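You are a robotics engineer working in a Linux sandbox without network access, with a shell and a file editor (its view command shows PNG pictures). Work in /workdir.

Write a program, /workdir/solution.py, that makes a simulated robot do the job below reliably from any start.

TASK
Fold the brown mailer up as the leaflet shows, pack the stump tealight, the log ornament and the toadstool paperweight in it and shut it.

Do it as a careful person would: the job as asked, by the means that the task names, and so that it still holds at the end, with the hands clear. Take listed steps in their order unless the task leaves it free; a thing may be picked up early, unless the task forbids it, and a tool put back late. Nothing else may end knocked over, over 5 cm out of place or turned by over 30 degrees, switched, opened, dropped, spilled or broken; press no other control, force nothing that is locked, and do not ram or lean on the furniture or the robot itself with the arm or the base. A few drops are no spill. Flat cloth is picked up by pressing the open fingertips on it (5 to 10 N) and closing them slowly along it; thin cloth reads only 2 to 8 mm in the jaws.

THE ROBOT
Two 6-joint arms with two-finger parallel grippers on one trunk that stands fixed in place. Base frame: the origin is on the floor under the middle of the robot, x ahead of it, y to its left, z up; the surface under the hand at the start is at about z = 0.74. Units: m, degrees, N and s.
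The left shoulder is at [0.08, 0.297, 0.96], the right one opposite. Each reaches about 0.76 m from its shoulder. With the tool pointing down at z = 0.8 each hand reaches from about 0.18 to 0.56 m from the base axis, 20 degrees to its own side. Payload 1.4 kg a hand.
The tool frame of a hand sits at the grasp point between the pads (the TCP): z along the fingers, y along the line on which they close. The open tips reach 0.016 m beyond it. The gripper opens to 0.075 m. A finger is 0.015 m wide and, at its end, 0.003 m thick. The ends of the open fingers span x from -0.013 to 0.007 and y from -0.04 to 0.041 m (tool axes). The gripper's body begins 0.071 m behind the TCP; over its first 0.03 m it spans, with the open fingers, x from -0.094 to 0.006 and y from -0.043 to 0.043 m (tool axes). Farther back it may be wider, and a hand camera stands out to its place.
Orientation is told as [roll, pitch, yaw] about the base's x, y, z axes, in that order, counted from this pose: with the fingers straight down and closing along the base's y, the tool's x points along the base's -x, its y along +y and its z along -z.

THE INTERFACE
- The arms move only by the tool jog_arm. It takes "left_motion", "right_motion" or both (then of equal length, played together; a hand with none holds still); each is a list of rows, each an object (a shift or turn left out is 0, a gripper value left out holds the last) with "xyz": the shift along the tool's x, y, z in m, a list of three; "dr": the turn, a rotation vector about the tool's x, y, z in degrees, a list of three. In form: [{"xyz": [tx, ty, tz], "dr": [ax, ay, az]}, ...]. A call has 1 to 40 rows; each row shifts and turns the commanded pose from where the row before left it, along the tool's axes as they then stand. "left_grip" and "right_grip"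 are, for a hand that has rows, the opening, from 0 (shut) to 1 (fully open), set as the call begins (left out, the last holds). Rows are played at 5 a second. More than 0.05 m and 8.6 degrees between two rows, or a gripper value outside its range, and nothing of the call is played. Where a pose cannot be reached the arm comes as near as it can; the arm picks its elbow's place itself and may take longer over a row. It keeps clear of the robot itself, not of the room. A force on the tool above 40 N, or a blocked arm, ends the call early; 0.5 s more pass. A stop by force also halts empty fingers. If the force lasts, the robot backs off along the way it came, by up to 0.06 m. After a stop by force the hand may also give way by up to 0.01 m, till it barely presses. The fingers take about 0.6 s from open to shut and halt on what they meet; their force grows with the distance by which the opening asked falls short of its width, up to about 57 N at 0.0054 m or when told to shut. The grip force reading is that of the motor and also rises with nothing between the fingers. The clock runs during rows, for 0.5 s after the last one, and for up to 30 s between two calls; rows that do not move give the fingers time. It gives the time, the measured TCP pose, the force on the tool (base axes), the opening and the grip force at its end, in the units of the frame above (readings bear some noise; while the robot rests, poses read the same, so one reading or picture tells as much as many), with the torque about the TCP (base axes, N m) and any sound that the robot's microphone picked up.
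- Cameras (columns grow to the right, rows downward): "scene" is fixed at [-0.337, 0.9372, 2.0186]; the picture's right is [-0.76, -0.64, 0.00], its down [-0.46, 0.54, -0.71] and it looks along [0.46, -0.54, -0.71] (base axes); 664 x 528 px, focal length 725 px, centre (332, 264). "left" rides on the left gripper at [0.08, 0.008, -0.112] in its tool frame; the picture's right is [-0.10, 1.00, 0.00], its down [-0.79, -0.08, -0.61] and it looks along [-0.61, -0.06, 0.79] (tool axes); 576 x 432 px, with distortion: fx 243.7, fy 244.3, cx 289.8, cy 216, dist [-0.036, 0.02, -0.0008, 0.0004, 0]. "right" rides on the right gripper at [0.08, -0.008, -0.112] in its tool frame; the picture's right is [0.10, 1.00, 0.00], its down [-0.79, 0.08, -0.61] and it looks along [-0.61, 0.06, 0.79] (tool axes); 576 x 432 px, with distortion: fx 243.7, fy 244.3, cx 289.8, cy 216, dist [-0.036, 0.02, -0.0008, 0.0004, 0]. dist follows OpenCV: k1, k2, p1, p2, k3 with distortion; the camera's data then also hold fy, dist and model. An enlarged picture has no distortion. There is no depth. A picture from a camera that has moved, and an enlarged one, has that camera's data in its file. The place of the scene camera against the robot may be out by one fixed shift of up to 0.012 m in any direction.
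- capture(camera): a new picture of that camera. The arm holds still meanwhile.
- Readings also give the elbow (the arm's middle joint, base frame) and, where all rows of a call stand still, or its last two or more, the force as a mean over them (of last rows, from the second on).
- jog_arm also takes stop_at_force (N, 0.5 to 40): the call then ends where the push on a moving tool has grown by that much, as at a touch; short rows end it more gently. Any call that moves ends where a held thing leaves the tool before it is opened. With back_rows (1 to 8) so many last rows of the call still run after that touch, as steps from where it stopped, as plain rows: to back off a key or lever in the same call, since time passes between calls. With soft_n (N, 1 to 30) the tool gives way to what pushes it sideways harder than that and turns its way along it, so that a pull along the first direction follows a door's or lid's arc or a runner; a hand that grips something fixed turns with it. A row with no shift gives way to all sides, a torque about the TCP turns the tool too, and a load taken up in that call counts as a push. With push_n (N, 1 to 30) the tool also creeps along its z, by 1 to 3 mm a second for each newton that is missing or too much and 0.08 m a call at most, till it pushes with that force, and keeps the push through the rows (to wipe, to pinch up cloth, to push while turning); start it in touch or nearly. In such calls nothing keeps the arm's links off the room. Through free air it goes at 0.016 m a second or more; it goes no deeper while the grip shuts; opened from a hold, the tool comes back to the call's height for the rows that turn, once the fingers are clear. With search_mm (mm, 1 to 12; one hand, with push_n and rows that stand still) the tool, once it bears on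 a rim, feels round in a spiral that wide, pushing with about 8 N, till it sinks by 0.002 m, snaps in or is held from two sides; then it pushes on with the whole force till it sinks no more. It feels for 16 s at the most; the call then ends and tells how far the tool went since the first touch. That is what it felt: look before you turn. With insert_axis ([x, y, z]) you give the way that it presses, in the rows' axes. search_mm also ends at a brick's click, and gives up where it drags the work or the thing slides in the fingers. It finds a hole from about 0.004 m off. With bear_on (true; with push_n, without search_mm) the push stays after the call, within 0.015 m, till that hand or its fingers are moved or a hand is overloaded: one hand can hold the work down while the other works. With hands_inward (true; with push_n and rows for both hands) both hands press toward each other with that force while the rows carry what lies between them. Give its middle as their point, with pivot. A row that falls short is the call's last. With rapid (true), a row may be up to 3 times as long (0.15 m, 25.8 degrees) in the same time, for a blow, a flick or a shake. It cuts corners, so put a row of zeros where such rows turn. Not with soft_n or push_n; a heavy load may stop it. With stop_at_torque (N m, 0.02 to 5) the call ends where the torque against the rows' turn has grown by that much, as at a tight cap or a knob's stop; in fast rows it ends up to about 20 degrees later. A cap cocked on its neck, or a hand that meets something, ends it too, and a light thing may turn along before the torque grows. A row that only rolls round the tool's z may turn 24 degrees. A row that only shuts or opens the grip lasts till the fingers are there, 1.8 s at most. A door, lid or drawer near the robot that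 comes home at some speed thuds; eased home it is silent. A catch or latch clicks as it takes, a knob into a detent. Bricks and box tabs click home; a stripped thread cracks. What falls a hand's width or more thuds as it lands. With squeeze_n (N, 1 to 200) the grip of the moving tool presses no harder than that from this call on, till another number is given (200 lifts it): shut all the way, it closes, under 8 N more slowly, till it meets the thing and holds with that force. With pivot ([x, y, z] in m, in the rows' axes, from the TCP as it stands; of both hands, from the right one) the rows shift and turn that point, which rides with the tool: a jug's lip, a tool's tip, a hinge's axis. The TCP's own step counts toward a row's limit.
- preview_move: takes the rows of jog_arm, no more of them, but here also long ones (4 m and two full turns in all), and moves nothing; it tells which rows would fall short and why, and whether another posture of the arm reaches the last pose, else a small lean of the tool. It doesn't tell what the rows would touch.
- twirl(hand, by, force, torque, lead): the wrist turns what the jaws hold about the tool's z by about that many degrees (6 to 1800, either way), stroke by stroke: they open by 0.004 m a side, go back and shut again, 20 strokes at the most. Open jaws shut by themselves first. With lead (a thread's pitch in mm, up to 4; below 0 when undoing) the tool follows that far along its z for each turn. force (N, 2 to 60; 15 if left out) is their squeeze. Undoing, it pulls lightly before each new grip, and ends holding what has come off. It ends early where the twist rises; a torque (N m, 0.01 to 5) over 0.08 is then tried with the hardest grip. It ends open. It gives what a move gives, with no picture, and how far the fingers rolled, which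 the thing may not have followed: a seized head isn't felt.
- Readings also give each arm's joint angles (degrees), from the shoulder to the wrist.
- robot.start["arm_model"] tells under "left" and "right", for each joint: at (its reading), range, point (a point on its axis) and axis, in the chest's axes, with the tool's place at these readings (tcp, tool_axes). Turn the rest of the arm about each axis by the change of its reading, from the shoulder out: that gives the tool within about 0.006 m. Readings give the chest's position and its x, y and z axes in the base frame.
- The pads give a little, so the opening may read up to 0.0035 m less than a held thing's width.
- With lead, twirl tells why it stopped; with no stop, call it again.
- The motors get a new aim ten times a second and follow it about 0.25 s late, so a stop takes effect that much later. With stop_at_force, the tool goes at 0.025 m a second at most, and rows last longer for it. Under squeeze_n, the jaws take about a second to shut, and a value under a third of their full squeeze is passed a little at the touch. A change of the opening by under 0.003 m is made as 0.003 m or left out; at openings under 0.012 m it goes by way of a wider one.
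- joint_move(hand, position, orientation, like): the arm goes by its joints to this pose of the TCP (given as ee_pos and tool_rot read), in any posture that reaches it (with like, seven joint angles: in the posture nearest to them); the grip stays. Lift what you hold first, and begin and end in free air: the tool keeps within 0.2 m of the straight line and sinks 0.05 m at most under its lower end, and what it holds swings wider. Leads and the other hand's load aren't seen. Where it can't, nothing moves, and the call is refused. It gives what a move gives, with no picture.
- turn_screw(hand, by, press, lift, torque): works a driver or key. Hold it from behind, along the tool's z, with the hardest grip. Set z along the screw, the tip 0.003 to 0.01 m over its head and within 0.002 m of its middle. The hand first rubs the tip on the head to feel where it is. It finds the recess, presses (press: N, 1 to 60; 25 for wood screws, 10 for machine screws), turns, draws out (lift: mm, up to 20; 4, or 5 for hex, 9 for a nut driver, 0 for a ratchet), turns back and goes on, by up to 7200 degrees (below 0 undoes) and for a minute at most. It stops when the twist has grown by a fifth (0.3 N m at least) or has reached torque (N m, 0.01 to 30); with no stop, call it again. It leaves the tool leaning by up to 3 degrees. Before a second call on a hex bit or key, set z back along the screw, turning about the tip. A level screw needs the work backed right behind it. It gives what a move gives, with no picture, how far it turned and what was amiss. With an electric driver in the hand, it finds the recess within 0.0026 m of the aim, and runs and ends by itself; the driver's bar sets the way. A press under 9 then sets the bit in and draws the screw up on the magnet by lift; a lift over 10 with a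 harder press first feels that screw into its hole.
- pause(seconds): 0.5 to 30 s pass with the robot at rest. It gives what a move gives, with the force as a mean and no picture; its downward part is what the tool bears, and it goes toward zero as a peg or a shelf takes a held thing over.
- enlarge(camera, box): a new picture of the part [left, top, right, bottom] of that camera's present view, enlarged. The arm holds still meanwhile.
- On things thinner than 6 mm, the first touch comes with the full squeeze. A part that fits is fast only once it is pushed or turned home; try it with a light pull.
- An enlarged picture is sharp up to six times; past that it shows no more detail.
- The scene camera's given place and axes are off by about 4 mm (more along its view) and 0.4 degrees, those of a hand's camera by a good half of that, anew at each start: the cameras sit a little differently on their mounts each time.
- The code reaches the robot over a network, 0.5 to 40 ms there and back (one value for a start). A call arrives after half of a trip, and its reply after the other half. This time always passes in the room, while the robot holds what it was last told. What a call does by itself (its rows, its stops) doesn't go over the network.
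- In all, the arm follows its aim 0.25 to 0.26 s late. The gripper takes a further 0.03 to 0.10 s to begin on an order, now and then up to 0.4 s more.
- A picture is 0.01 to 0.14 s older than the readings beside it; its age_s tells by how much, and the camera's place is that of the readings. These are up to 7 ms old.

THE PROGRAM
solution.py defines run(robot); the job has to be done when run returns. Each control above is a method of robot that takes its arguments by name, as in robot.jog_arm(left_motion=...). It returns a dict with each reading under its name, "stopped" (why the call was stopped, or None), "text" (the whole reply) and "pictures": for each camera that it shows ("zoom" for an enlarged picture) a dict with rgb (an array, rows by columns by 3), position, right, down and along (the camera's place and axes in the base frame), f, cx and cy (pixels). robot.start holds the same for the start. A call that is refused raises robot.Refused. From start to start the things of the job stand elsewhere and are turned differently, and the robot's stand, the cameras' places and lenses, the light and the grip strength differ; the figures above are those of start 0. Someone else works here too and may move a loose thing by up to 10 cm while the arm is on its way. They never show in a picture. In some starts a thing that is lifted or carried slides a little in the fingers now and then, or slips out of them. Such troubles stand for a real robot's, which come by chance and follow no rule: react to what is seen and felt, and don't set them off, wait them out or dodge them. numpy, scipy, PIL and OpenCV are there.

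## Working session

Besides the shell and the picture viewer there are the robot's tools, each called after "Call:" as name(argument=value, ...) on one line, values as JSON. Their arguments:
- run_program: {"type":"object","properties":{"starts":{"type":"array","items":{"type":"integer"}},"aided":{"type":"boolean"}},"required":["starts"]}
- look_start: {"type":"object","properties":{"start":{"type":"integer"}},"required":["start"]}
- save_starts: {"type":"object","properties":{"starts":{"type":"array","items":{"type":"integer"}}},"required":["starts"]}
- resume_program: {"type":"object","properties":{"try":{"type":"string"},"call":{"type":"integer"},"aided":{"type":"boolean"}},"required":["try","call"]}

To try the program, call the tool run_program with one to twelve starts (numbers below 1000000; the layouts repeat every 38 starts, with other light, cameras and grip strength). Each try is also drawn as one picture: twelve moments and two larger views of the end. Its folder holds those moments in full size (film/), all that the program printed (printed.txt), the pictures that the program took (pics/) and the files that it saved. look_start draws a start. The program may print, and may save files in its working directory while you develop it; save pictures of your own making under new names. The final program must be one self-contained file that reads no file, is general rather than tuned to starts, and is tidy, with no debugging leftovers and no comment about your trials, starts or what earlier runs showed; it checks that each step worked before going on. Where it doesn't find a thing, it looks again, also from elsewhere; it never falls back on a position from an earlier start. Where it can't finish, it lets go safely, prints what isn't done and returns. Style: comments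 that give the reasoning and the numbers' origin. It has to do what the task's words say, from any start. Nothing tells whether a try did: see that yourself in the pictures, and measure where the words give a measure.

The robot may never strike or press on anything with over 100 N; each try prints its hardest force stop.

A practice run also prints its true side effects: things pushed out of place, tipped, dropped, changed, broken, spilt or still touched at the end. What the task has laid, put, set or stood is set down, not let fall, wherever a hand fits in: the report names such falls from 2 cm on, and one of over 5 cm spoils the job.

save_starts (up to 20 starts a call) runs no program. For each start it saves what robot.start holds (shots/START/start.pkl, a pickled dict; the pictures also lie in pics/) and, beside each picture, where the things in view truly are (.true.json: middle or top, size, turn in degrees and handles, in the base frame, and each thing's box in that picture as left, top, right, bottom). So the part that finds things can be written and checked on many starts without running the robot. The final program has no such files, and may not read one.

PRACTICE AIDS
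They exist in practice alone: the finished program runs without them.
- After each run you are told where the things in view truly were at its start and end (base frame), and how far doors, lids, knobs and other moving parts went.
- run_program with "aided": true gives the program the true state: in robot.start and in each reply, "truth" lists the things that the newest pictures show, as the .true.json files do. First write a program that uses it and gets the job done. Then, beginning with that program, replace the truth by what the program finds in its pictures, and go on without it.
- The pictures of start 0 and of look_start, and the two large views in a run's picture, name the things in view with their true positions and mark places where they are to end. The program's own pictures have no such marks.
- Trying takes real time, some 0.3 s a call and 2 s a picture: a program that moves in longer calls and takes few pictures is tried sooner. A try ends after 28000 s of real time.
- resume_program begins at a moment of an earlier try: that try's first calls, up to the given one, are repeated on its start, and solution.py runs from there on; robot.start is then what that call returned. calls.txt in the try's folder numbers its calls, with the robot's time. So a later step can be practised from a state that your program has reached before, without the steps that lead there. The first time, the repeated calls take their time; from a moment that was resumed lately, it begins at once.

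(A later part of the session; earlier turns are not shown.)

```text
truly, parts that move: brown mailer tuck flap turns from 90 (shut) to 0 (open) degrees: -0 at the start, -0.8 to 128.6 on the way, 88.2 at the end; brown mailer lid turns from 90 (shut) to 0 (open) degrees: -0 at the start, -40 to 91.4 on the way, 91.4 at the end; brown mailer right lid wing turns from 90 (shut) to 0 (open) degrees: 0 at the start, 0 to 172 on the way, 95.1 at the end; brown mailer left lid wing turns from 90 (shut) to 0 (open) degrees: 0 at the start, 0 to 172 on the way, 95.1 at the end; brown mailer back wall turns from 90 (shut) to 0 (open) degrees: -0 at the start, -0.1 to 157.3 on the way, 91.2 at the end; brown mailer right back ear turns from 90 (shut) to 0 (open) degrees: 0 at the start, -64.4 to 165 on the way, 89.5 at the end; brown mailer left back ear turns from 90 (shut) to 0 (open) degrees: 0 at the start, -64.4 to 172 on the way, 89.5 at the end; brown mailer right inner wall turns from 90 (shut) to 0 (open) degrees: 0 at the start, 0 to 110.9 on the way, 86.4 at the end

start 1032: the program ran to its end; ended at 49 s after 59 calls; force stops 0; side effects: none; picture: runs/071_start1032/film.png
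truly, at the start (base frame, m): brown mailer middle [0.319, -0.148, 0.741], turned -53.0 degrees; stump tealight middle [0.359, 0.133, 0.75], turned -81.0 degrees; brown mailer inside top [0.322, -0.145, 0.743], turned -53.0 degrees; log ornament middle [0.292, 0.24, 0.75], turned -110.0 degrees; toadstool paperweight middle [0.267, -0.382, 0.75], turned 165.0 degrees; brown mailer right wall top middle [0.413, -0.272, 0.741], turned to 0.0 degrees (shut 90.0, open 0.0); brown mailer right outer wall middle [0.393, -0.246, 0.741], turned to -0.0 degrees (shut 90.0, open 0.0); brown mailer right inner wall middle [0.432, -0.298, 0.741], turned to 0.0 degrees (shut 90.0, open 0.0); brown mailer right front ear middle [0.322, -0.288, 0.741], turned to -0.0 degrees (shut 90.0, open 0.0); brown mailer left lid wing middle [0.389, 0.035, 0.741], turned to 0.0 degrees (shut 90.0, open 0.0); brown mailer left back ear middle [0.316, -0.008, 0.741], turned to 0.0 degrees (shut 90.0, open 0.0); brown mailer right back ear middle [0.453, -0.189, 0.741], turned to 0.0 degrees (shut 90.0, open 0.0); brown mailer left inner wall middle [0.206, 0.003, 0.741], turned to 0.0 degrees (shut 90.0, open 0.0); brown mailer left wall top middle [0.225, -0.023, 0.741], turned to 0.0 degrees (shut 90.0, open 0.0); brown mailer front wall middle [0.252, -0.198, 0.741], turned to 0.0 degrees (shut 90.0, open 0.0); brown mailer left outer wall middle [0.245, -0.049, 0.741], turned to -0.0 degrees (shut 90.0, open 0.0)
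truly, at the end (base frame, m): brown mailer middle [0.319, -0.148, 0.741], turned -53.0 degrees; stump tealight middle [0.359, 0.133, 0.75], turned -81.0 degrees; brown mailer inside top [0.322, -0.145, 0.743], turned -53.0 degrees; log ornament middle [0.219, 0.283, 0.75], turned -108.0 degrees; toadstool paperweight middle [0.267, -0.382, 0.75], turned 165.0 degrees; brown mailer right front ear middle [0.322, -0.288, 0.741], turned to -0.0 degrees (shut 90.0, open 0.0); brown mailer right outer wall middle [0.393, -0.246, 0.741], turned to -0.0 degrees (shut 90.0, open 0.0); brown mailer right wall top middle [0.413, -0.272, 0.741], turned to 0.0 degrees (shut 90.0, open 0.0); brown mailer right inner wall middle [0.432, -0.298, 0.741], turned to 0.0 degrees (shut 90.0, open 0.0); brown mailer left lid wing middle [0.389, 0.035, 0.741], turned to 0.0 degrees (shut 90.0, open 0.0); brown mailer front wall middle [0.252, -0.198, 0.741], turned to 0.0 degrees (shut 90.0, open 0.0); brown mailer left back ear middle [0.316, -0.008, 0.741], turned to 0.0 degrees (shut 90.0, open 0.0); brown mailer right back ear middle [0.453, -0.189, 0.741], turned to 0.0 degrees (shut 90.0, open 0.0); brown mailer left inner wall middle [0.206, 0.003, 0.741], turned to 0.0 degrees (shut 90.0, open 0.0); brown mailer left wall top middle [0.225, -0.023, 0.741], turned to 0.0 degrees (shut 90.0, open 0.0); brown mailer back wall middle [0.386, -0.097, 0.741], turned to -0.0 degrees (shut 90.0, open 0.0)
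truly, parts that move: brown mailer right wall top turns from 90 (shut) to 0 (open) degrees: 0 at the start, 0 to 0 on the way, 0 at the end; brown mailer right outer wall turns from 90 (shut) to 0 (open) degrees: -0 at the start, -0 to -0 on the way, -0 at the end; brown mailer right inner wall turns from 90 (shut) to 0 (open) degrees: 0 at the start, 0 to 0 on the way, 0 at the end; brown mailer right front ear turns from 90 (shut) to 0 (open) degrees: -0 at the start, -0 to -0 on the way, -0 at the end; brown mailer left lid wing turns from 90 (shut) to 0 (open) degrees: 0 at the start, 0 to 0 on the way, 0 at the end; brown mailer left back ear turns from 90 (shut) to 0 (open) degrees: 0 at the start, 0 to 0 on the way, 0 at the end; brown mailer right back ear turns from 90 (shut) to 0 (open) degrees: 0 at the start, 0 to 0 on the way, 0 at the end; brown mailer left inner wall turns from 90 (shut) to 0 (open) degrees: 0 at the start, 0 to 0 on the way, 0 at the end
FAILED find room for the log ornament

start 1034: the program ran to its end; ended at 222 s after 184 calls; force stops 0; side effects: none; picture: runs/071_start1034/film.png
truly, at the start (base frame, m): brown mailer middle [0.365, 0.035, 0.741], turned -84.0 degrees; stump tealight middle [0.314, 0.386, 0.75], turned 125.0 degrees; brown mailer inside top [0.369, 0.035, 0.743], turned -84.0 degrees; log ornament middle [0.247, 0.288, 0.75], turned 57.0 degrees; toadstool paperweight middle [0.338, -0.29, 0.75], turned -94.0 degrees; brown mailer right front ear middle [0.295, -0.087, 0.741], turned to -0.0 degrees (shut 90.0, open 0.0); brown mailer right outer wall middle [0.377, -0.088, 0.741], turned to -0.0 degrees (shut 90.0, open 0.0); brown mailer right wall top middle [0.381, -0.12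, 0.741], turned to 0.0 degrees (shut 90.0, open 0.0); brown mailer right inner wall middle [0.384, -0.152, 0.741], turned to 0.0 degrees (shut 90.0, open 0.0); brown mailer front wall middle [0.282, 0.026, 0.741], turned to 0.0 degrees (shut 90.0, open 0.0); brown mailer right back ear middle [0.458, -0.07, 0.741], turned to 0.0 degrees (shut 90.0, open 0.0); brown mailer back wall middle [0.448, 0.043, 0.741], turned to -0.0 degrees (shut 90.0, open 0.0); brown mailer left inner wall middle [0.345, 0.222, 0.741], turned to 0.0 degrees (shut 90.0, open 0.0); brown mailer left wall top middle [0.349, 0.19, 0.741], turned to 0.0 degrees (shut 90.0, open 0.0); brown mailer left outer wall middle [0.352, 0.157, 0.741], turned to -0.0 degrees (shut 90.0, open 0.0); brown mailer left front ear middle [0.271, 0.139, 0.741], turned to -0.0 degrees (shut 90.0, open 0.0)
truly, at the end (base frame, m): brown mailer middle [0.424, 0.007, 0.741], turned -89.0 degrees; stump tealight middle [0.314, 0.386, 0.75], turned 125.0 degrees; brown mailer inside top [0.428, 0.007, 0.743], turned -89.0 degrees; log ornament middle [0.247, 0.288, 0.75], turned 57.0 degrees; toadstool paperweight middle [0.383, -0.352, 0.75], turned -94.0 degrees; brown mailer left lid wing middle [0.501, 0.112, 0.851], turned to 0.3 degrees (shut 90.0, open 0.0); brown mailer right lid wing middle [0.505, -0.095, 0.851], turned to 0.1 degrees (shut 90.0, open 0.0); brown mailer left inner wall middle [0.421, 0.195, 0.742], turned to 0.0 degrees (shut 90.0, open 0.0); brown mailer right inner wall middle [0.428, -0.181, 0.743], turned to 0.1 degrees (shut 90.0, open 0.0); brown mailer left front ear middle [0.359, 0.119, 0.768], turned to -10.0 degrees (shut 90.0, open 0.0); brown mailer right front ear middle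 [0.363, -0.107, 0.768], turned to -10.0 degrees (shut 90.0, open 0.0); brown mailer left wall top middle [0.421, 0.163, 0.742], turned to 0.0 degrees (shut 90.0, open 0.0); brown mailer right wall top middle [0.427, -0.149, 0.742], turned to -0.1 degrees (shut 90.0, open 0.0); brown mailer left outer wall middle [0.422, 0.13, 0.742], turned to 0.0 degrees (shut 90.0, open 0.0); brown mailer right outer wall middle [0.427, -0.116, 0.742], turned to 0.7 degrees (shut 90.0, open 0.0); brown mailer left back ear middle [0.494, 0.118, 0.767], turned to -35.0 degrees (shut 90.0, open 0.0)
truly, parts that move: brown mailer right front ear turns from 90 (shut) to 0 (open) degrees: -0 at the start, -25.2 to 0.1 on the way, -10 at the end; brown mailer right outer wall turns from 90 (shut) to 0 (open) degrees: -0 at the start, -0 to 0.7 on the way, 0.7 at the end; brown mailer right wall top turns from 90 (shut) to 0 (open) degrees: 0 at the start, -0.1 to 0.2 on the way, -0.1 at the end; brown mailer right inner wall turns from 90 (shut) to 0 (open) degrees: 0 at the start, 0 to 0.2 on the way, 0.1 at the end; brown mailer front wall turns from 90 (shut) to 0 (open) degrees: 0 at the start, -0.1 to 146.1 on the way, 79.3 at the end; brown mailer right back ear turns from 90 (shut) to 0 (open) degrees: 0 at the start, -73.1 to 0.2 on the way, -35.1 at the end; brown mailer back wall turns from 90 (shut) to 0 (open) degrees: -0 at the start, -0 to 159.8 on the way, 80.6 at the end; brown mailer left inner wall turns from 90 (shut) to 0 (open) degrees: 0 at the start, 0 to 0 on the way, 0 at the end
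FAILED make out how the mailer lies

start 1037: the program ran to its end; ended at 738 s after 501 calls; force stops 0; side effects: none; picture: runs/071_start1037/film.png
truly, at the start (base frame, m): brown mailer middle [0.406, 0.141, 0.741], turned -96.0 degrees; stump tealight middle [0.398, 0.418, 0.75], turned 173.0 degrees; brown mailer inside top [0.41, 0.14, 0.743], turned -96.0 degrees; log ornament middle [0.296, 0.422, 0.75], turned 9.0 degrees; toadstool paperweight middle [0.433, -0.269, 0.75], turned -55.0 degrees; brown mailer right front ear middle [0.311, 0.037, 0.741], turned to -0.0 degrees (shut 90.0, open 0.0); brown mailer right wall top middle [0.388, -0.014, 0.741], turned to 0.0 degrees (shut 90.0, open 0.0); brown mailer right inner wall middle [0.385, -0.046, 0.741], turned to 0.0 degrees (shut 90.0, open 0.0); brown mailer right outer wall middle [0.392, 0.018, 0.741], turned to -0.0 degrees (shut 90.0, open 0.0); brown mailer front wall middle [0.323, 0.15, 0.741], turned to 0.0 degrees (shut 90.0, open 0.0); brown mailer left front ear middle [0.337, 0.263, 0.741], turned to -0.0 degrees (shut 90.0, open 0.0); brown mailer right back ear middle [0.475, 0.019, 0.741], turned to 0.0 degrees (shut 90.0, open 0.0); brown mailer left outer wall middle [0.419, 0.263, 0.741], turned to -0.0 degrees (shut 90.0, open 0.0); brown mailer left wall top middle [0.423, 0.296, 0.741], turned to 0.0 degrees (shut 90.0, open 0.0); brown mailer left inner wall middle [0.426, 0.328, 0.741], turned to 0.0 degrees (shut 90.0, open 0.0); brown mailer back wall middle [0.489, 0.131, 0.741], turned to -0.0 degrees (shut 90.0, open 0.0)
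truly, at the end (base frame, m): brown mailer right wall top middle [0.435, -0.087, 0.8], turned to 93.0 degrees (shut 90.0, open 0.0); brown mailer left wall top middle [0.44, 0.093, 0.8], turned to 93.4 degrees (shut 90.0, open 0.0); brown mailer right outer wall middle [0.435, -0.091, 0.771], turned to 89.5 degrees (shut 90.0, open 0.0); brown mailer left outer wall middle [0.44, 0.096, 0.771], turned to 89.5 degrees (shut 90.0, open 0.0); brown mailer right lid wing middle [0.436, -0.077, 0.777], turned to 94.5 degrees (shut 90.0, open 0.0); brown mailer right inner wall middle [0.435, -0.083, 0.771], turned to 86.3 degrees (shut 90.0, open 0.0); brown mailer left lid wing middle [0.44, 0.083, 0.777], turned to 95.2 degrees (shut 90.0, open 0.0); brown mailer left inner wall middle [0.44, 0.089, 0.771], turned to 85.9 degrees (shut 90.0, open 0.0); brown mailer lid middle [0.438, 0.003, 0.798], turned to 91.4 degrees (shut 90.0, open 0.0); brown mailer front wall middle [0.383, 0.004, 0.771], turned to 89.2 degrees (shut 90.0, open 0.0); brown mailer tuck flap middle [0.386, 0.004, 0.77], turned to 88.2 degrees (shut 90.0, open 0.0); brown mailer back wall middle [0.491, 0.002, 0.771], turned to 91.2 degrees (shut 90.0, open 0.0); mailer leaflet middle [0.779, 0.065, 0.873], turned -99.0 degrees
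truly, parts that move: brown mailer right front ear turns from 90 (shut) to 0 (open) degrees: -0 at the start, -37.9 to 172 on the way, 89.5 at the end; brown mailer right wall top turns from 90 (shut) to 0 (open) degrees: 0 at the start, 0 to 97.8 on the way, 93 at the end; brown mailer right inner wall turns from 90 (shut) to 0 (open) degrees: 0 at the start, 0 to 110.7 on the way, 86.3 at the end; brown mailer right outer wall turns from 90 (shut) to 0 (open) degrees: -0 at the start, -0 to 96.8 on the way, 89.5 at the end; brown mailer front wall turns from 90 (shut) to 0 (open) degrees: 0 at the start, -0.1 to 149.9 on the way, 89.2 at the end; brown mailer left front ear turns from 90 (shut) to 0 (open) degrees: -0 at the start, -37.9 to 172 on the way, 89.5 at the end; brown mailer right back ear turns from 90 (shut) to 0 (open) degrees: 0 at the start, -60 to 165.7 on the way, 89.5 at the end; brown mailer left outer wall turns from 90 (shut) to 0 (open) degrees: -0 at the start, -0 to 96.6 on the way, 89.5 at the end

start 1038: the program ran to its end; ended at 726 s after 491 calls; force stops 0; side effects: none; picture: runs/071_start1038/film.png
truly, at the start (base frame, m): brown mailer middle [0.416, -0.058, 0.741], turned 55.0 degrees; stump tealight middle [0.376, 0.252, 0.75], turned -164.0 degrees; brown mailer inside top [0.413, -0.055, 0.743], turned 55.0 degrees; log ornament middle [0.497, 0.338, 0.75], turned 62.0 degrees; toadstool paperweight middle [0.51, -0.246, 0.75], turned -157.0 degrees; brown mailer right lid wing middle [0.339, 0.122, 0.741], turned to 0.0 degrees (shut 90.0, open 0.0); brown mailer tuck flap middle [0.216, 0.081, 0.741], turned to -0.0 degrees (shut 90.0, open 0.0); brown mailer lid middle [0.281, 0.037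, 0.741], turned to -0.0 degrees (shut 90.0, open 0.0); brown mailer left back ear middle [0.284, -0.104, 0.741], turned to 0.0 degrees (shut 90.0, open 0.0); brown mailer left outer wall middle [0.346, -0.159, 0.741], turned to -0.0 degrees (shut 90.0, open 0.0); brown mailer right back ear middle [0.414, 0.082, 0.741], turned to 0.0 degrees (shut 90.0, open 0.0); brown mailer left wall top middle [0.328, -0.186, 0.741], turned to 0.0 degrees (shut 90.0, open 0.0); brown mailer left inner wall middle [0.309, -0.212, 0.741], turned to 0.0 degrees (shut 90.0, open 0.0); brown mailer left lid wing middle [0.221, -0.048, 0.741], turned to 0.0 degrees (shut 90.0, open 0.0); brown mailer back wall middle [0.348, -0.01, 0.741], turned to -0.0 degrees (shut 90.0, open 0.0); brown mailer left front ear middle [0.419, -0.198, 0.741], turned to -0.0 degrees (shut 90.0, open 0.0)
truly, at the end (base frame, m): brown mailer middle [0.422, -0.012, 0.741], turned -92.0 degrees; brown mailer right wall top middle [0.42, -0.102, 0.8], turned to 92.2 degrees (shut 90.0, open 0.0); brown mailer left wall top middle [0.425, 0.078, 0.8], turned to 93.1 degrees (shut 90.0, open 0.0); brown mailer right outer wall middle [0.42, -0.105, 0.771], turned to 89.5 degrees (shut 90.0, open 0.0); brown mailer right front ear middle [0.389, -0.101, 0.77], turned to 89.5 degrees (shut 90.0, open 0.0); brown mailer left outer wall middle [0.425, 0.082, 0.771], turned to 89.5 degrees (shut 90.0, open 0.0); brown mailer right lid wing middle [0.421, -0.092, 0.777], turned to 94.6 degrees (shut 90.0, open 0.0); brown mailer right inner wall middle [0.42, -0.098, 0.771], turned to 87.1 degrees (shut 90.0, open 0.0); brown mailer left lid wing middle [0.426, 0.068, 0.777], turned to 94.5 degrees (shut 90.0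, open 0.0); brown mailer left inner wall middle [0.425, 0.074, 0.771], turned to 86.1 degrees (shut 90.0, open 0.0); brown mailer lid middle [0.423, -0.012, 0.798], turned to 91.4 degrees (shut 90.0, open 0.0); brown mailer front wall middle [0.368, -0.01, 0.771], turned to 89.3 degrees (shut 90.0, open 0.0); brown mailer tuck flap middle [0.371, -0.01, 0.77], turned to 88.1 degrees (shut 90.0, open 0.0); brown mailer back wall middle [0.476, -0.014, 0.771], turned to 91.1 degrees (shut 90.0, open 0.0); mailer leaflet middle [0.729, -0.052, 0.873], turned -82.0 degrees
truly, parts that move: brown mailer right lid wing turns from 90 (shut) to 0 (open) degrees: 0 at the start, 0 to 172 on the way, 94.6 at the end; brown mailer tuck flap turns from 90 (shut) to 0 (open) degrees: -0 at the start, -1.2 to 126 on the way, 88.1 at the end; brown mailer lid turns from 90 (shut) to 0 (open) degrees: -0 at the start, -35.2 to 91.4 on the way, 91.4 at the end; brown mailer left back ear turns from 90 (shut) to 0 (open) degrees: 0 at the start, -69.5 to 172 on the way, 89.5 at the end; brown mailer left outer wall turns from 90 (shut) to 0 (open) degrees: -0 at the start, -0 to 94.7 on the way, 89.5 at the end; brown mailer right back ear turns from 90 (shut) to 0 (open) degrees: 0 at the start, -69.5 to 171.8 on the way, 89.5 at the end; brown mailer left wall top turns from 90 (shut) to 0 (open) degrees: 0 at the start, 0 to 98.2 on the way, 93.1 at the end; brown mailer left inner wall turns from 90 (shut) to 0 (open) degrees: 0 at the start, 0 to 111 on the way, 86.1 at the end

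start 1042: the program ran to its end; ended at 750 s after 521 calls; force stops 0; side effects: none; picture: runs/071_start1042/film.png
truly, at the start (base frame, m): brown mailer middle [0.343, -0.022, 0.741], turned -115.0 degrees; stump tealight middle [0.64, 0.332, 0.75], turned 115.0 degrees; brown mailer inside top [0.347, -0.024, 0.743], turned -115.0 degrees; log ornament middle [0.488, 0.305, 0.75], turned 101.0 degrees; toadstool paperweight middle [0.455, -0.3, 0.75], turned -48.0 degrees; brown mailer right outer wall middle [0.291, -0.133, 0.741], turned to -0.0 degrees (shut 90.0, open 0.0); brown mailer right wall top middle [0.276, -0.163, 0.741], turned to 0.0 degrees (shut 90.0, open 0.0); brown mailer right back ear middle [0.369, -0.16, 0.741], turned to 0.0 degrees (shut 90.0, open 0.0); brown mailer right inner wall middle [0.263, -0.192, 0.741], turned to 0.0 degrees (shut 90.0, open 0.0); brown mailer right front ear middle [0.22, -0.09, 0.741], turned to -0.0 degrees (shut 90.0, open 0.0); brown mailer back wall middle [0.419, -0.058, 0.741], turned to -0.0 degrees (shut 90.0, open 0.0); brown mailer front wall middle [0.268, 0.014, 0.741], turned to -0.0 degrees (shut 90.0, open 0.0); brown mailer right lid wing middle [0.449, -0.187, 0.741], turned to 0.0 degrees (shut 90.0, open 0.0); brown mailer lid middle [0.493, -0.093, 0.741], turned to -0.0 degrees (shut 90.0, open 0.0); brown mailer left outer wall middle [0.396, 0.089, 0.741], turned to -0.0 degrees (shut 90.0, open 0.0); brown mailer left back ear middle [0.466, 0.045, 0.741], turned to 0.0 degrees (shut 90.0, open 0.0)
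truly, at the end (base frame, m): brown mailer middle [0.435, 0.002, 0.741], turned -90.0 degrees; brown mailer left wall top middle [0.435, 0.092, 0.8], turned to 93.6 degrees (shut 90.0, open 0.0); brown mailer right wall top middle [0.434, -0.089, 0.8], turned to 93.0 degrees (shut 90.0, open 0.0); brown mailer left outer wall middle [0.435, 0.095, 0.771], turned to 89.5 degrees (shut 90.0, open 0.0); brown mailer left front ear middle [0.405, 0.092, 0.77], turned to 89.5 degrees (shut 90.0, open 0.0); brown mailer right outer wall middle [0.434, -0.092, 0.771], turned to 89.5 degrees (shut 90.0, open 0.0); brown mailer left lid wing middle [0.436, 0.082, 0.777], turned to 94.5 degrees (shut 90.0, open 0.0); brown mailer left inner wall middle [0.435, 0.088, 0.771], turned to 85.7 degrees (shut 90.0, open 0.0); brown mailer right lid wing middle [0.435, -0.078, 0.777], turned to 95.3 degrees (shut 90.0, open 0.0); brown mailer right inner wall middle [0.434, -0.085, 0.771], turned to 86.3 degrees (shut 90.0, open 0.0); brown mailer lid middle [0.435, 0.002, 0.798], turned to 91.4 degrees (shut 90.0, open 0.0); brown mailer front wall middle [0.38, 0.002, 0.771], turned to 89.3 degrees (shut 90.0, open 0.0); brown mailer tuck flap middle [0.383, 0.002, 0.77], turned to 88.2 degrees (shut 90.0, open 0.0); brown mailer back wall middle [0.488, 0.001, 0.771], turned to 91.1 degrees (shut 90.0, open 0.0); mailer leaflet middle [0.727, -0.039, 0.873], turned -95.0 degrees
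truly, parts that move: brown mailer right outer wall turns from 90 (shut) to 0 (open) degrees: -0 at the start, -0 to 93.7 on the way, 89.5 at the end; brown mailer right wall top turns from 90 (shut) to 0 (open) degrees: 0 at the start, 0 to 94.9 on the way, 93 at the end; brown mailer right back ear turns from 90 (shut) to 0 (open) degrees: 0 at the start, -67.8 to 168.8 on the way, 89.5 at the end; brown mailer right inner wall turns from 90 (shut) to 0 (open) degrees: 0 at the start, 0 to 109.6 on the way, 86.3 at the end; brown mailer right front ear turns from 90 (shut) to 0 (open) degrees: -0 at the start, -29.7 to 172 on the way, 89.5 at the end; brown mailer back wall turns from 90 (shut) to 0 (open) degrees: -0 at the start, -0 to 158.2 on the way, 91.1 at the end; brown mailer front wall turns from 90 (shut) to 0 (open) degrees: -0 at the start, -0.1 to 147.8 on the way, 89.3 at the end; brown mailer right lid wing turns from 90 (shut) to 0 (open) degrees: 0 at the start, 0 to 172 on the way, 95.3 at the end

start 1041: the program ran to its end; ended at 737 s after 501 calls; force stops 0; side effects: none; picture: runs/071_start1041/film.png
truly, at the start (base frame, m): brown mailer middle [0.475, 0.193, 0.741], turned -102.0 degrees; stump tealight middle [0.489, 0.47, 0.75], turned -13.0 degrees; brown mailer inside top [0.479, 0.192, 0.743], turned -102.0 degrees; log ornament middle [0.513, 0.558, 0.75], turned 96.0 degrees; toadstool paperweight middle [0.595, -0.112, 0.75], turned 138.0 degrees; brown mailer right front ear middle [0.371, 0.099, 0.741], turned to -0.0 degrees (shut 90.0, open 0.0); brown mailer right inner wall middle [0.436, 0.009, 0.741], turned to 0.0 degrees (shut 90.0, open 0.0); brown mailer right wall top middle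 [0.442, 0.04, 0.741], turned to 0.0 degrees (shut 90.0, open 0.0); brown mailer right outer wall middle [0.449, 0.072, 0.741], turned to -0.0 degrees (shut 90.0, open 0.0); brown mailer front wall middle [0.393, 0.21, 0.741], turned to 0.0 degrees (shut 90.0, open 0.0); brown mailer right back ear middle [0.531, 0.064, 0.741], turned to 0.0 degrees (shut 90.0, open 0.0); brown mailer back wall middle [0.557, 0.175, 0.741], turned to -0.0 degrees (shut 90.0, open 0.0); brown mailer right lid wing middle [0.615, 0.057, 0.741], turned to 0.0 degrees (shut 90.0, open 0.0); brown mailer left front ear middle [0.418, 0.321, 0.741], turned to -0.0 degrees (shut 90.0, open 0.0); brown mailer left outer wall middle [0.501, 0.313, 0.741], turned to -0.0 degrees (shut 90.0, open 0.0)
truly, at the end (base frame, m): brown mailer middle [0.442, 0.01, 0.741], turned -91.0 degrees; brown mailer right wall top middle [0.44, -0.08, 0.8], turned to 92.6 degrees (shut 90.0, open 0.0); brown mailer left wall top middle [0.444, 0.1, 0.8], turned to 93.0 degrees (shut 90.0, open 0.0); brown mailer right outer wall middle [0.44, -0.084, 0.771], turned to 89.5 degrees (shut 90.0, open 0.0); brown mailer right front ear middle [0.409, -0.08, 0.77], turned to 89.5 degrees (shut 90.0, open 0.0); brown mailer left outer wall middle [0.444, 0.103, 0.771], turned to 89.5 degrees (shut 90.0, open 0.0); brown mailer right lid wing middle [0.441, -0.07, 0.777], turned to 94.8 degrees (shut 90.0, open 0.0); brown mailer right inner wall middle [0.44, -0.077, 0.771], turned to 86.7 degrees (shut 90.0, open 0.0); brown mailer left lid wing middle [0.444, 0.09, 0.777], turned to 94.6 degrees (shut 90.0, open 0.0); brown mailer left inner wall middle [0.444, 0.096, 0.771], turned to 86.3 degrees (shut 90.0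, open 0.0); brown mailer lid middle [0.442, 0.01, 0.798], turned to 91.4 degrees (shut 90.0, open 0.0); brown mailer front wall middle [0.388, 0.011, 0.771], turned to 89.3 degrees (shut 90.0, open 0.0); brown mailer tuck flap middle [0.391, 0.011, 0.77], turned to 88.1 degrees (shut 90.0, open 0.0); brown mailer back wall middle [0.495, 0.009, 0.771], turned to 91.1 degrees (shut 90.0, open 0.0)
truly, parts that move: brown mailer right front ear turns from 90 (shut) to 0 (open) degrees: -0 at the start, -30.3 to 172 on the way, 89.5 at the end; brown mailer right inner wall turns from 90 (shut) to 0 (open) degrees: 0 at the start, 0 to 110.8 on the way, 86.7 at the end; brown mailer right wall top turns from 90 (shut) to 0 (open) degrees: 0 at the start, 0 to 98.6 on the way, 92.6 at the end; brown mailer right outer wall turns from 90 (shut) to 0 (open) degrees: -0 at the start, -0.2 to 95.5 on the way, 89.5 at the end; brown mailer front wall turns from 90 (shut) to 0 (open) degrees: 0 at the start, -0.1 to 148 on the way, 89.3 at the end; brown mailer right back ear turns from 90 (shut) to 0 (open) degrees: 0 at the start, -59.7 to 169.5 on the way, 89.5 at the end; brown mailer back wall turns from 90 (shut) to 0 (open) degrees: -0 at the start, -0 to 155.6 on the way, 91.1 at the end; brown mailer right lid wing turns from 90 (shut) to 0 (open) degrees: 0 at the start, 0 to 172 on the way, 94.8 at the end

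start 1023: the program ran to its end; ended at 741 s after 499 calls; force stops 0; side effects: none; picture: runs/071_start1023/film.png
truly, at the start (base frame, m): brown mailer middle [0.392, 0.073, 0.741], turned -35.0 degrees; stump tealight middle [0.305, 0.376, 0.75], turned -89.0 degrees; brown mailer inside top [0.395, 0.077, 0.743], turned -35.0 degrees; log ornament middle [0.355, 0.514, 0.75], turned -166.0 degrees; toadstool paperweight middle [0.296, -0.272, 0.75], turned -147.0 degrees; brown mailer front wall middle [0.344, 0.005, 0.741], turned to 0.0 degrees (shut 90.0, open 0.0); brown mailer left front ear middle [0.252, 0.072, 0.741], turned to -0.0 degrees (shut 90.0, open 0.0); brown mailer right front ear middle [0.438, -0.059, 0.741], turned to -0.0 degrees (shut 90.0, open 0.0); brown mailer left outer wall middle [0.292, 0.144, 0.741], turned to -0.0 degrees (shut 90.0, open 0.0); brown mailer left wall top middle [0.265, 0.163, 0.741], turned to 0.0 degrees (shut 90.0, open 0.0); brown mailer left inner wall middle [0.239, 0.182, 0.741], turned to 0.0 degrees (shut 90.0, open 0.0); brown mailer left back ear middle [0.347, 0.206, 0.741], turned to 0.0 degrees (shut 90.0, open 0.0); brown mailer right outer wall middle [0.493, 0.002, 0.741], turned to -0.0 degrees (shut 90.0, open 0.0); brown mailer left lid wing middle [0.404, 0.269, 0.741], turned to 0.0 degrees (shut 90.0, open 0.0); brown mailer back wall middle [0.441, 0.142, 0.741], turned to -0.0 degrees (shut 90.0, open 0.0); brown mailer right wall top middle [0.52, -0.017, 0.741], turned to 0.0 degrees (shut 90.0, open 0.0)
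truly, at the end (base frame, m): brown mailer middle [0.427, -0.007, 0.741], turned -90.0 degrees; brown mailer right wall top middle [0.428, -0.097, 0.8], turned to 93.1 degrees (shut 90.0, open 0.0); brown mailer left wall top middle [0.427, 0.083, 0.8], turned to 93.4 degrees (shut 90.0, open 0.0); brown mailer left outer wall middle [0.427, 0.086, 0.771], turned to 89.5 degrees (shut 90.0, open 0.0); brown mailer right outer wall middle [0.428, -0.101, 0.771], turned to 89.5 degrees (shut 90.0, open 0.0); brown mailer left front ear middle [0.396, 0.083, 0.77], turned to 89.5 degrees (shut 90.0, open 0.0); brown mailer right lid wing middle [0.429, -0.087, 0.777], turned to 94.8 degrees (shut 90.0, open 0.0); brown mailer left lid wing middle [0.428, 0.073, 0.777], turned to 95.5 degrees (shut 90.0, open 0.0); brown mailer left inner wall middle [0.427, 0.079, 0.771], turned to 85.9 degrees (shut 90.0, open 0.0); brown mailer right inner wall middle [0.428, -0.093, 0.771], turned to 86.2 degrees (shut 90.0, open 0.0); brown mailer lid middle [0.428, -0.007, 0.798], turned to 91.4 degrees (shut 90.0, open 0.0); brown mailer front wall middle [0.373, -0.007, 0.771], turned to 89.3 degrees (shut 90.0, open 0.0); brown mailer tuck flap middle [0.376, -0.007, 0.77], turned to 88.1 degrees (shut 90.0, open 0.0); brown mailer back wall middle [0.481, -0.007, 0.771], turned to 91.1 degrees (shut 90.0, open 0.0); mailer leaflet middle [0.71, 0.078, 0.873], turned -93.0 degrees; resin scale middle [0.33, -0.67, 0.887], turned -90.0 degrees
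truly, parts that move: brown mailer front wall turns from 90 (shut) to 0 (open) degrees: 0 at the start, -0.5 to 144.6 on the way, 89.3 at the end; brown mailer left front ear turns from 90 (shut) to 0 (open) degrees: -0 at the start, -20.7 to 172 on the way, 89.5 at the end; brown mailer right front ear turns from 90 (shut) to 0 (open) degrees: -0 at the start, -20.7 to 172 on the way, 89.5 at the end; brown mailer left outer wall turns from 90 (shut) to 0 (open) degrees: -0 at the start, -0 to 91.7 on the way, 89.5 at the end; brown mailer left wall top turns from 90 (shut) to 0 (open) degrees: 0 at the start, -3.4 to 99 on the way, 93.4 at the end; brown mailer left inner wall turns from 90 (shut) to 0 (open) degrees: 0 at the start, -0.3 to 111.2 on the way, 85.9 at the end; brown mailer left back ear turns from 90 (shut) to 0 (open) degrees: 0 at the start, -70.3 to 172 on the way, 89.5 at the end; brown mailer right outer wall turns from 90 (shut) to 0 (open) degrees: -0 at the start, -0 to 94.1 on the way, 89.5 at the end
```

```bash
cd /workdir && cp final_068.py solution.py; ./S 071; echo; grep -E "SEE|CAL|PLAN" runs/071_start1034/log.txt | cut -c1-250; tail -22 runs/071_start1032/log.txt | cut -c1-220
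```

```text
071_start1023 [set_up#0] park:toa [walls#95] WD(start_walls) RETRY(front 1#118) [all_ears#184] [outer_walls#216] see#242:c92(0,0,0) [inner_walls#252] CC x2 [contents#317] pack:stu park:log pack:log pack:toa [wings#398] [lid#450] DONE 499 740s F:89 B:91 lid:91 tuck:88 fe+:90 be+:90 w+:95 o+:90 t+:93 i+:86 fe-:90 be-:90 w-:96 o-:90 t-:93 i-:86
071_start1025 OLD LOOKOUTS [set_up#0] park:log park:toa [walls#105] [all_ears#172] [outer_walls#204] [inner_walls#240] CC x2 [contents#305] pack:stu pack:log pack:toa [wings#372] [lid#419] DONE 464 695s F:89 B:91 lid:91 tuck:88 fe+:90 be+:90 w+:94 o+:90 t+:93 i+:86 fe-:90 be-:90 w-:95 o-:90 t-:94 i-:86
071_start1028 OLD LOOKOUTS [set_up#0] park:toa park:stu see#92:c99(18,-19,-8) [walls#118] [all_ears#185] [outer_walls#217] [inner_walls#253] CC x2 [contents#318] pack:stu pack:log pack:toa [wings#381] [lid#432] DONE 474 704s F:89 B:91 lid:91 tuck:88 fe+:90 be+:90 w+:95 o+:90 t+:93 i+:86 fe-:90 be-:90 w-:95 o-:90 t-:94 i-:86
071_start1032 OLD LOOKOUTS [set_up#0] park:log WD(park,take,choose_grip,parking) FAILED find room for the log ornament
071_start1034 OLD LOOKOUTS [set_up#0] park:toa see#73:c99(-8,8,-14) [walls#99] see#166:c83(2,-1,1) see#170:c82(0,-1,0) see#174:c81(0,0,0) WD(walls,bring,survey) FAILED make out how the mailer lies
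071_start1037 OLD LOOKOUTS [set_up#0] park:toa see#73:c98(9,4,15) see#86:c99(6,-5,12) [walls#99] [all_ears#167] [outer_walls#199] [inner_walls#235] CC #258:right hand out of reach: row 1 (row 1: arm can't take that pose from this posture; short by 0.0 WD(lock_side,seat_side) RETRY(inner 1#271) CC [contents#322] pack:stu park:log pack:log pack:toa [wings#404] [lid#456] DONE 501 737s F:89 B:91 lid:91 tuck:88 fe+:90 be+:90 w+:94 o+:90 t+:93 i+:86 fe-:90 be-:90 w-:95 o-:90 t-:93 i-:86
071_start1038 OLD LOOKOUTS [set_up#0] park:stu park:toa see#91:c99(4,-14,18) [walls#105] see#115:c92(0,0,0) [all_ears#191] [outer_walls#223] [inner_walls#259] CC x2 [contents#325] pack:stu pack:log pack:toa [wings#390] [lid#444] DONE 491 725s F:89 B:91 lid:91 tuck:88 fe+:90 be+:90 w+:95 o+:90 t+:92 i+:87 fe-:90 be-:90 w-:94 o-:90 t-:93 i-:86
071_start1041 [set_up#0] park:toa see#86:c99(-18,11,16) [walls#112] [all_ears#179] [outer_walls#211] [inner_walls#247] CC RETRY(inner 1#313) CC [contents#337] pack:stu pack:log pack:toa [wings#401] [lid#455] DONE 501 736s F:89 B:91 lid:91 tuck:88 fe+:90 be+:90 w+:95 o+:90 t+:93 i+:87 fe-:90 be-:90 w-:95 o-:90 t-:93 i-:86
071_start1042 OLD LOOKOUTS [set_up#0] park:toa park:log see#90:c99(-8,-8,12) [walls#115] [all_ears#183] [outer_walls#215] [inner_walls#251] CC x2 [contents#318] pack:stu WD(pack,pack,take) !! SEARCH stump tealight park:stu pack:stu pack:log pack:toa [wings#420] [lid#474] DONE 521 749s F:89 B:91 lid:91 tuck:88 fe+:90 be+:90 w+:95 o+:90 t+:93 i+:86 fe-:90 be-:90 w-:94 o-:90 t-:94 i-:86
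071_start1044 [set_up#0] park:toa [walls#95] [all_ears#161] [outer_walls#193] [inner_walls#229] CC #252:right hand out of reach: row 1 (row 1: arm can't take that pose from this posture; short by 0.0 WD(lock_side,seat_side) RETRY(inner 1#265) CC #302:left hand out of reach: row 1 (row 1: arm can't take that pose from this posture; short by 0.0  WD(lock_side,seat_side) RETRY(inner 1#315) [contents#332] park:stu pack:stu WD(pack,pack,take) !! SEARCH stump tealight pack:stu pack:log pack:toa [wings#429] [lid#496] DONE 541 787s F:89 B:91 lid:91 tuck:88 fe+:90 be+:90 w+:95 o+:90 t+:93 i+:86 fe-:90 be-:90 w-:95 o-:90 t-:94 i-:86

CAL  0.56 0.61 0.76 0.75 0.88 0.87 0.80 0.81 0.70 0.62 0.79 0.80 0.84 0.86 (363,26,-84) (365,35,-84,0) {'scene': np.float32(0.51683104), 'left': np.float32(0.5631773), 'right': np.float32(0.52187)}
PLAN [390. -35.   0.] [420.   0. -90.] foot [880. 885. 660. 650. 670. 670. 885.] table y -605.0 605.0 {'l': ('(245,281,57)', 'l', '(247,288,750,57,0)'), 's': ('(313,377,0)', 'l', '(314,386,750,125,0)'), 't': ('(334,-302,0)', 'r', '(338,-290,750,-94,0
SEE 42  0.57 0.76 0.68 card98 (362,27,-84) moved (0,1,0)  | err 
SEE 60  0.58 0.76 0.68 card97 (362,27,-84) moved (0,0,0)  | err 
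SEE 73  0.68 0.72 0.67 card99 (369,2,-53) moved (-8,8,-14)  | err 
SEE 86  0.83 0.66 0.69 card99 (374,-23,-14) moved (-14,8,-8)  | err 
SEE 97  0.81 0.67 0.70 card98 (383,-27,-6) moved (-7,8,-6)  | err 
SEE 102  0.70 0.67 card96 (383,-28,-6) moved (0,0,0) base=0/0 B=-1/0 | err 
SEE 109  0.65 0.63 card96 (383,-29,-6) moved (0,-1,0) base=17/15 B=16/15 | err F:-6
SEE 120  0.80 0.65 0.64 card99 (382,-22,-6) moved (-1,7,0) base=2/2 B=14/14 F=20/21 | err 
SEE 141  0.34 0.45 0.55 card97 (380,-23,-6) moved (-2,-1,0) B=100/89 be+=-38/-35 be-=-36/-35 | err B:10 lid:7
SEE 155  0.33 0.34 0.42 card95 (381,-22,-6) moved (1,1,0) F=89/79 fe+=-9/-10 fe-=-12/-10 | err F:10 B:21 lid:7
SEE 166  0.41 0.37 0.31 card83 (422,-1,-89) moved (2,-1,1)  | err F:9 B:23 lid:7
SEE 170  0.43 0.43 0.33 card82 (422,-2,-89) moved (0,-1,0)  | err B:23 lid:7
SEE 174  0.38 0.43 0.35 card81 (422,-2,-89) moved (0,0,0)  | err B:24 lid:7
  19s go_to:21 L (146,130,54)>(147,129,56) F(0,1,0) w0.0 R (46,4,54)>(48,5,56) F(-1,0,-1) w0.0 |  (319,-148,-53,0)
  21s go_to:24 L (211,142,42)>(210,142,44) F(1,-3,0) w0.0 R (53,69,42)>(54,68,44) F(-1,-1,0) w0.0 |  (319,-148,-53,0)
CAL  0.72 0.82 0.70 0.80 0.90 0.81 0.72 0.75 0.64 0.80 0.83 0.78 0.84 0.83 (315,-148,-53) (319,-148,-53,0) {'scene': np.float32(0.55930454), 'left': np.float32(0.6088251), 'right': np.float32(0.5758618)}
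  23s go_to:27 L (274,338,212)>(275,339,210) F(0,1,2) w0.0 R (-70,121,212)>(-70,122,209) F(1,2,1) w0.0 |  (319,-148,-53,0)
  25s go_to:31 L (340,262,225)>(339,262,225) F(2,-1,1) w0.0 R (21,163,225)>(22,162,225) F(0,-1,0) w0.0 |  (319,-148,-53,0)
  27s go_to:35 L (351,350,223)>(349,349,224) F(2,-1,1) w0.0 R (-60,198,223)>(-59,196,224) F(2,2,2) w0.0 |  (319,-148,-53,0)
  30s go_to:39 L (317,447,192)>(319,446,194) F(-1,1,-1) w0.0 R (-163,193,192)>(-160,193,194) F(-1,0,0) w0.0 |  (319,-148,-53,0)
PLAN [355. -35.   0.] [420.   0. -90.] foot [830. 585. 590. 605. 615. 835. 835.] table y -695.0 510.0 {'t': ('(263,-382,0)', 'r', '(267,-382,750,165,0)'), 'l': ('(288,241,70)', 'l', '(292,240,750,-110,0)'), 's': ('(355,1
  33s stand_by:43 L (205,231,200)>(204,233,199) F(2,-2,1) w0.0 R (-59,121,200)>(-61,122,200) F(-1,-1,0) w0.0 |  (319,-148,-53,0)
SEE 44  0.87 0.70 0.68 card97 (315,-148,-53) moved (0,0,0)  | err 
PARK log ornament (288,241,70)
  38s travel:47 L (210,327,66)>(210,326,68) F(0,0,-1) w44.9 |  (319,-148,-53,0)
  39s take:49 L (211,326,27)>(211,324,29) F(0,1,-1) w44.9 |  (319,-148,-53,0) s(359,133,750,-81,0) l(239,271,750,-108,0) t(267,-382,750,165,0)
  40s take:50 L (211,326,27)>(210,325,26) F(0,0,-1) w44.9 |  (319,-148,-53,0) s(359,133,750,-81,0) l(219,283,750,-108,0) t(267,-382,750,165,0)
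!! WITHDRAW ['park:1314', 'take:1260', 'choose_grip:1312', 'parking:1234']
  43s withdraw:53 L (210,325,26)>(210,325,26) F(0,0,0) w61.0 |  (319,-148,-53,0)
  44s withdraw:54 L (210,325,26)>(210,325,26) F(0,0,1) w61.0 |  (319,-148,-53,0)
  45s withdraw:55 L (210,325,108)>(210,326,105) F(0,0,1) w61.0 |  (319,-148,-53,0)
  47s withdraw:57 R (-61,123,200)>(-61,123,200) F(0,0,0) w16.0 |  (319,-148,-53,0)
  48s withdraw:58 R (-67,127,214)>(-68,126,211) F(-1,0,1) w16.0 |  (319,-148,-53,0)
  49s withdraw:59 R (-67,127,214)>(-68,126,211) F(0,0,0) w16.0 |  (319,-148,-53,0)
FAILED find room for the log ornament
```

```bash
cd /workdir && sed -n 150,300p src/g_fold.py
```

```text
        self.go_to([OTHER[hand]], *LOOKOUTS[0])
        self.move({hand: way + [grip(route[0], above, 80)]}, grip={hand: 40})
        self.move({hand: [grip(route[0], above), grip(route[0])]}, step=15)
        self.pinch(hand, 30, 1, 5)
        self.move({hand: [grip(place, z=36) for place in route] + [grip(target)]}, step=25, swing=6)
        self.move({}, grip={hand: 30}, rest=2)
        self.belief.reset(self.belief.at['mailer'], target, [8, 8, 3])
        self.move({hand: [grip(target, z=100)]})

    # ---------------------------------------------------- the front and back walls

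    def on_arc(self, hand, ahead, crease, angle, radius, roll, tip=TIP, gap=0, along=0, across=0):
        """A pose at a panel that stands at angle on a crease, which runs ahead at out = crease. The tip
        is radius from the crease and gap under the panel; it pushes along the panel and across it."""
        out, z = (crease, CARD / 2) + radius * toward(angle) + gap * toward(angle - 90)
        return self.at(hand, ahead, out, z, 0, 0, roll, tip, (0, *(across * toward(angle + 90) - along * toward(angle))))

    def catch_edge(self, hand, ahead, edge, push):
        """Press a pad against the cut edge of card that lies flat. No finger gets under it, but the
        pad's friction takes it up."""
        def pad(out, z, inward=0, down=0):
            return self.at(hand, ahead, out, z, 0, 0, 20, PAD, (0, -inward, -down))
        self.move({hand: [pad(edge + 15, 100), pad(edge + 20, 50), pad(edge + 7, 12)]}, grip={hand: 25})
        self.move({hand: [pad(edge + 7, 1, 0, 2)]}, step=5)
        self.move({hand: [pad(edge, 1, *force) for force in ((3, 4), (6, 4), (push, 3), (push, 1))]}, step=8)

    def start_walls(self, attempt):
        """Bend the back and the front crease enough for a finger to get under the lid and the front wall.

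        The front wall is too short to be raised by its edge against its crease. So the base is tipped
        up with it, about the back crease, until the fingers can take the wall by its faces."""
        holder, hand, lane, push = self.lid_hand, self.front_hand, -28, 11.5 + 1.5 * attempt      # beside the thumb notch

        def anchor(out, z, force=None):
            return self.at(holder, lane, out, z, 90, 30, force=force)

        def by_edge(angle, radius=165, roll=20, along=0, across=0):
            return self.on_arc(hand, lane, -54, angle, radius, roll, PAD, 0, along, across)

        def by_faces(crease, angle, radius):
            return self.on_arc(hand, lane, crease, angle, radius, 62, TCP)
        self.move({holder: [anchor(72, 90), anchor(72, 14)]}, grip={holder: 60})
        self.move({holder: [anchor(72, 3), anchor(72, 5, (0, -5, -22))]}, step=7, swing=3)
        self.measure(('base', 'back'), hands=[hand])
        if self.angle('base') < 8:
            self.catch_edge(hand, lane, 112, push)
            self.move({hand: [by_edge(a, along=push, across=min(1.5, a / 6)) for a in (1, 4, 10, 20, 32, 45, 56)]}, step=45)
            self.move({hand: [by_edge(45, along=5), by_edge(35, along=3), by_edge(27), by_edge(27, 190, 30)]}, step=20)
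            self.expect({'base': 12, 'back': 12, 'front': 5})
            self.measure(('base', 'back'), hands=[hand])
            if self.angle('base') < 7:
                raise Missed
        tilt = max(12, self.angle('base') + self.angle('front') * 45 / 153)     # any lower, and a finger meets the table
        self.move({hand: [by_faces(-54, tilt, 205)]}, grip={hand: 40})
        self.move({hand: [by_faces(-54, tilt, 153)]}, step=20)
        self.pinch(hand, 30, 1, 5)
        self.move({holder: [anchor(72, 12), anchor(97, 90)]})
        self.move({hand: [self.at(hand, lane, *((54, CARD / 2) + 45 * toward(a)), 0, 0, 90 - a, TCP, (0, 0, -4))
                          for a in (30, 40, 52)]}, step=10)
        self.move({hand: [by_faces(54, 28, 45)]}, step=10)
        self.move({}, grip={hand: 25}, rest=2)
        self.move({hand: [by_faces(54, 28, 95)]})
        self.expect({'front': 21, 'base': self.angle('back') / 2})

    def overbend(self, hand, lane, radius, roll, far_enough):
        """Press a wall on, nearly down to the base, and let it come back. From 135 degrees on its ears
        bear on the side flaps and bend back, which is why the force has to grow."""
        for force in (7, 10, 13, 15, 17, 19, 21, 23, 25):
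            self.move({hand: [self.on_arc(hand, lane, 54, min(117 + 3.3 * force, 168), radius, roll, gap=3, across=force)]}, step=10)
            _, out, z = self.spot(hand)
            if np.degrees(np.arctan2(z - CARD / 2, out - 54)) > far_enough:
                break
        self.move({hand: [self.on_arc(hand, lane, 54, a, 45, 45, gap=3) for a in (145, 125, 105, 85, 70)]}, step=15)

    def back_wall(self, far_enough, _):
        """Scoop up the lid by its far end, then slide down it to the back wall."""
        holder, hand = self.front_hand, self.lid_hand

        def hold(out, z, roll=54, force=None):
            return self.at(holder, 0, out, z, 0, 0, roll, force=force)
        self.move({holder: [hold(120, 90, 45), hold(32, 70), hold(32, 18)]}, grip={holder: 0})
        self.move({holder: [hold(32, 3), hold(32, 5, force=(0, -1, -22))]}, step=7, swing=3)
        self.move({hand: [self.at(hand, 0, out, z, 0, 0, 45) for out, z in ((310, 110), (295, 25), (250, 12))]}, grip={hand: 0})
        spiral = ((15, 195), (30, 195), (45, 195), (60, 195), (75, 190), (85, 150), (90, 100), (92, 45))
        self.move({hand: [self.on_arc(hand, 0, 54, a, r, 45, gap=3, across=150 / r) for a, r in spiral]}, step=25)
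        self.move({hand: [self.on_arc(hand, 0, 54, a, 42, 45, gap=3, across=4.5) for a in (105, 125)]}, step=12)
        self.overbend(hand, 0, 46, 35, far_enough)
        self.move({hand: [self.at(hand, 0, 140, 60, 0, 0, 45), self.at(hand, 0, 200, 100, 0, 0, 45)]}, step=25)
        self.expect({'back': 84, 'back ear+': -25, 'back ear-': -25})
        self.expect({'base': 0}, .2)
        self.move({holder: [hold(30, 12, 50), hold(100, 60, 48)]})

    def front_wall(self, _):
        holder, hand, lane = self.lid_hand, self.front_hand, 60      # the hands pass each other
        lean = np.interp(self.mailer[0], (335, 380), (8, 22))       # close in, that keeps the camera off the chest

        def hold(out, z, force=None):
            return self.at(holder, -10, out, z, -25, lean, 0, force=force)
        self.move({holder: self.over_lid(holder) + [hold(-25, 35), hold(24, 18)],
                   hand: [self.at(hand, lane, 150, 60, 0, 0, 48)]}, grip={holder: 0, hand: 0})
        self.move({holder: [hold(24, 3), hold(24, 5, (0, -1, -22))]}, step=7, swing=3)
        self.move({hand: [self.at(hand, lane, 125, 10, 0, 0, 48), self.at(hand, lane, 99, 7, 0, 0, 48)]}, step=20)
        arc = ((15, 42), (30, 44), (45, 48), (60, 52), (75, 54), (90, 54), (110, 52), (125, 50))
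        self.move({hand: [self.on_arc(hand, lane, 54, a, r, 55, gap=3, across=4.5) for a, r in arc]}, step=12)
        self.overbend(hand, lane, 48, 52, 149)
        self.move({hand: [self.at(hand, lane, 140, 80, 0, 0, 40), self.at(hand, 0, 230, 140, 0, 10, 30)]}, step=25)
        self.expect({'front': 82, 'front ear+': -17, 'front ear-': -17})
        self.move({holder: [hold(22, 20), hold(-15, 80)]})

    # --------------------------------------------------- the ears and the side walls

    @contextmanager
    def base_held(self, hand):
        """Press the shut fingertips on the base, between the walls."""
        def hold(z, force=None):
            return self.at(hand, -8, 40, z, 0, 30, 12, force=force)
        self.move({hand: [self.at(hand, -15, 150, 150, 5, 25, 12), hold(110), hold(18)]}, grip={hand: 0})
        self.move({hand: [hold(4), hold(6, (0, 0, -22))]}, step=12, swing=3)
        yield
        self.move({hand: [hold(10)]}, step=20)
        self.move({hand: [self.at(hand, -12, 42, 100, 0, 30, 12), self.at(hand, -25, 170, 135, 0, 25, 15)]})

    def ear(self, hand, wall):
        """Sweep an ear round until it nearly lies on its wall."""
        crease, sign = wall + ' ear' + END[hand], 1 if wall == 'back' else -1
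        # Yaw, lean and roll along the sweep that keep the fins off the walls.
        attitudes = {'back': ((0, 0, 0, 0, 0), (5, 5, 25, 40, 45), (45, 50, 45, 38, 33)),
                     'front': ((0, 0, -25, -30, -35), (5, 5, 0, -10, -15), (45, 50, 48, 45, 42))}[wall]

        def pose(angle, force=0, radius=40, above=0, lean=0, gap=6):
            # The push also brings the wall more upright for a while.
            stand = min(90, self.angle(wall) + np.interp(angle, (0, 20, 70, 110), (0, 12, 8, 0)))

            def off_wall(out, up, inward):
                return np.array([sign * (up * cos(stand) - inward * sin(stand)), out, up * sin(stand) + inward * cos(stand)])
            push = off_wall(-sin(angle), 0, cos(angle))
            spot = (sign * 54, 89.8, CARD / 2 + above) + off_wall(radius * cos(angle), 17, radius * sin(angle)) - gap * push
            turned = [np.interp(angle, (0, 45, 90, 130, 165), values) for values in attitudes]
            return self.at(hand, *spot, *np.add(turned, (0, lean, 0)), force=force * push)
        start, gap = min(self.angle(crease), 0), 20 if wall == 'back' else 38
        self.move({hand: [pose(start, 0, 75, 70, 20 * (sign > 0), gap), pose(start, 0, 60, 25, 0, gap), pose(start, 0, 42, 10, 0, gap)]},
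                  grip={hand: 0})
        self.move({hand: [pose(angle, 2.5) for angle in (start, 5, 20, 40, 60, 80)]}, step=12)
        # The back wall gives way by more than the front one, as its lid pulls it outward.
        self.move({hand: [pose(angle, 2.5) for angle in (100, 120, 140, 155, 165)] + [pose(172, 4)] * (sign > 0)}, step=12)
        self.move({hand: [pose(angle) for angle in (140, 110, 80, 60)] + [pose(60, 0, 60, 60, 10, 25)]}, step=15)
        self.expect({crease: 86, wall: self.angle(wall) - 8})

    def ears(self, hand, _):
        with self.base_held(OTHER[hand]):
            for wall in ('back', 'front'):          # the other way round, the hand would open the front ear again
```

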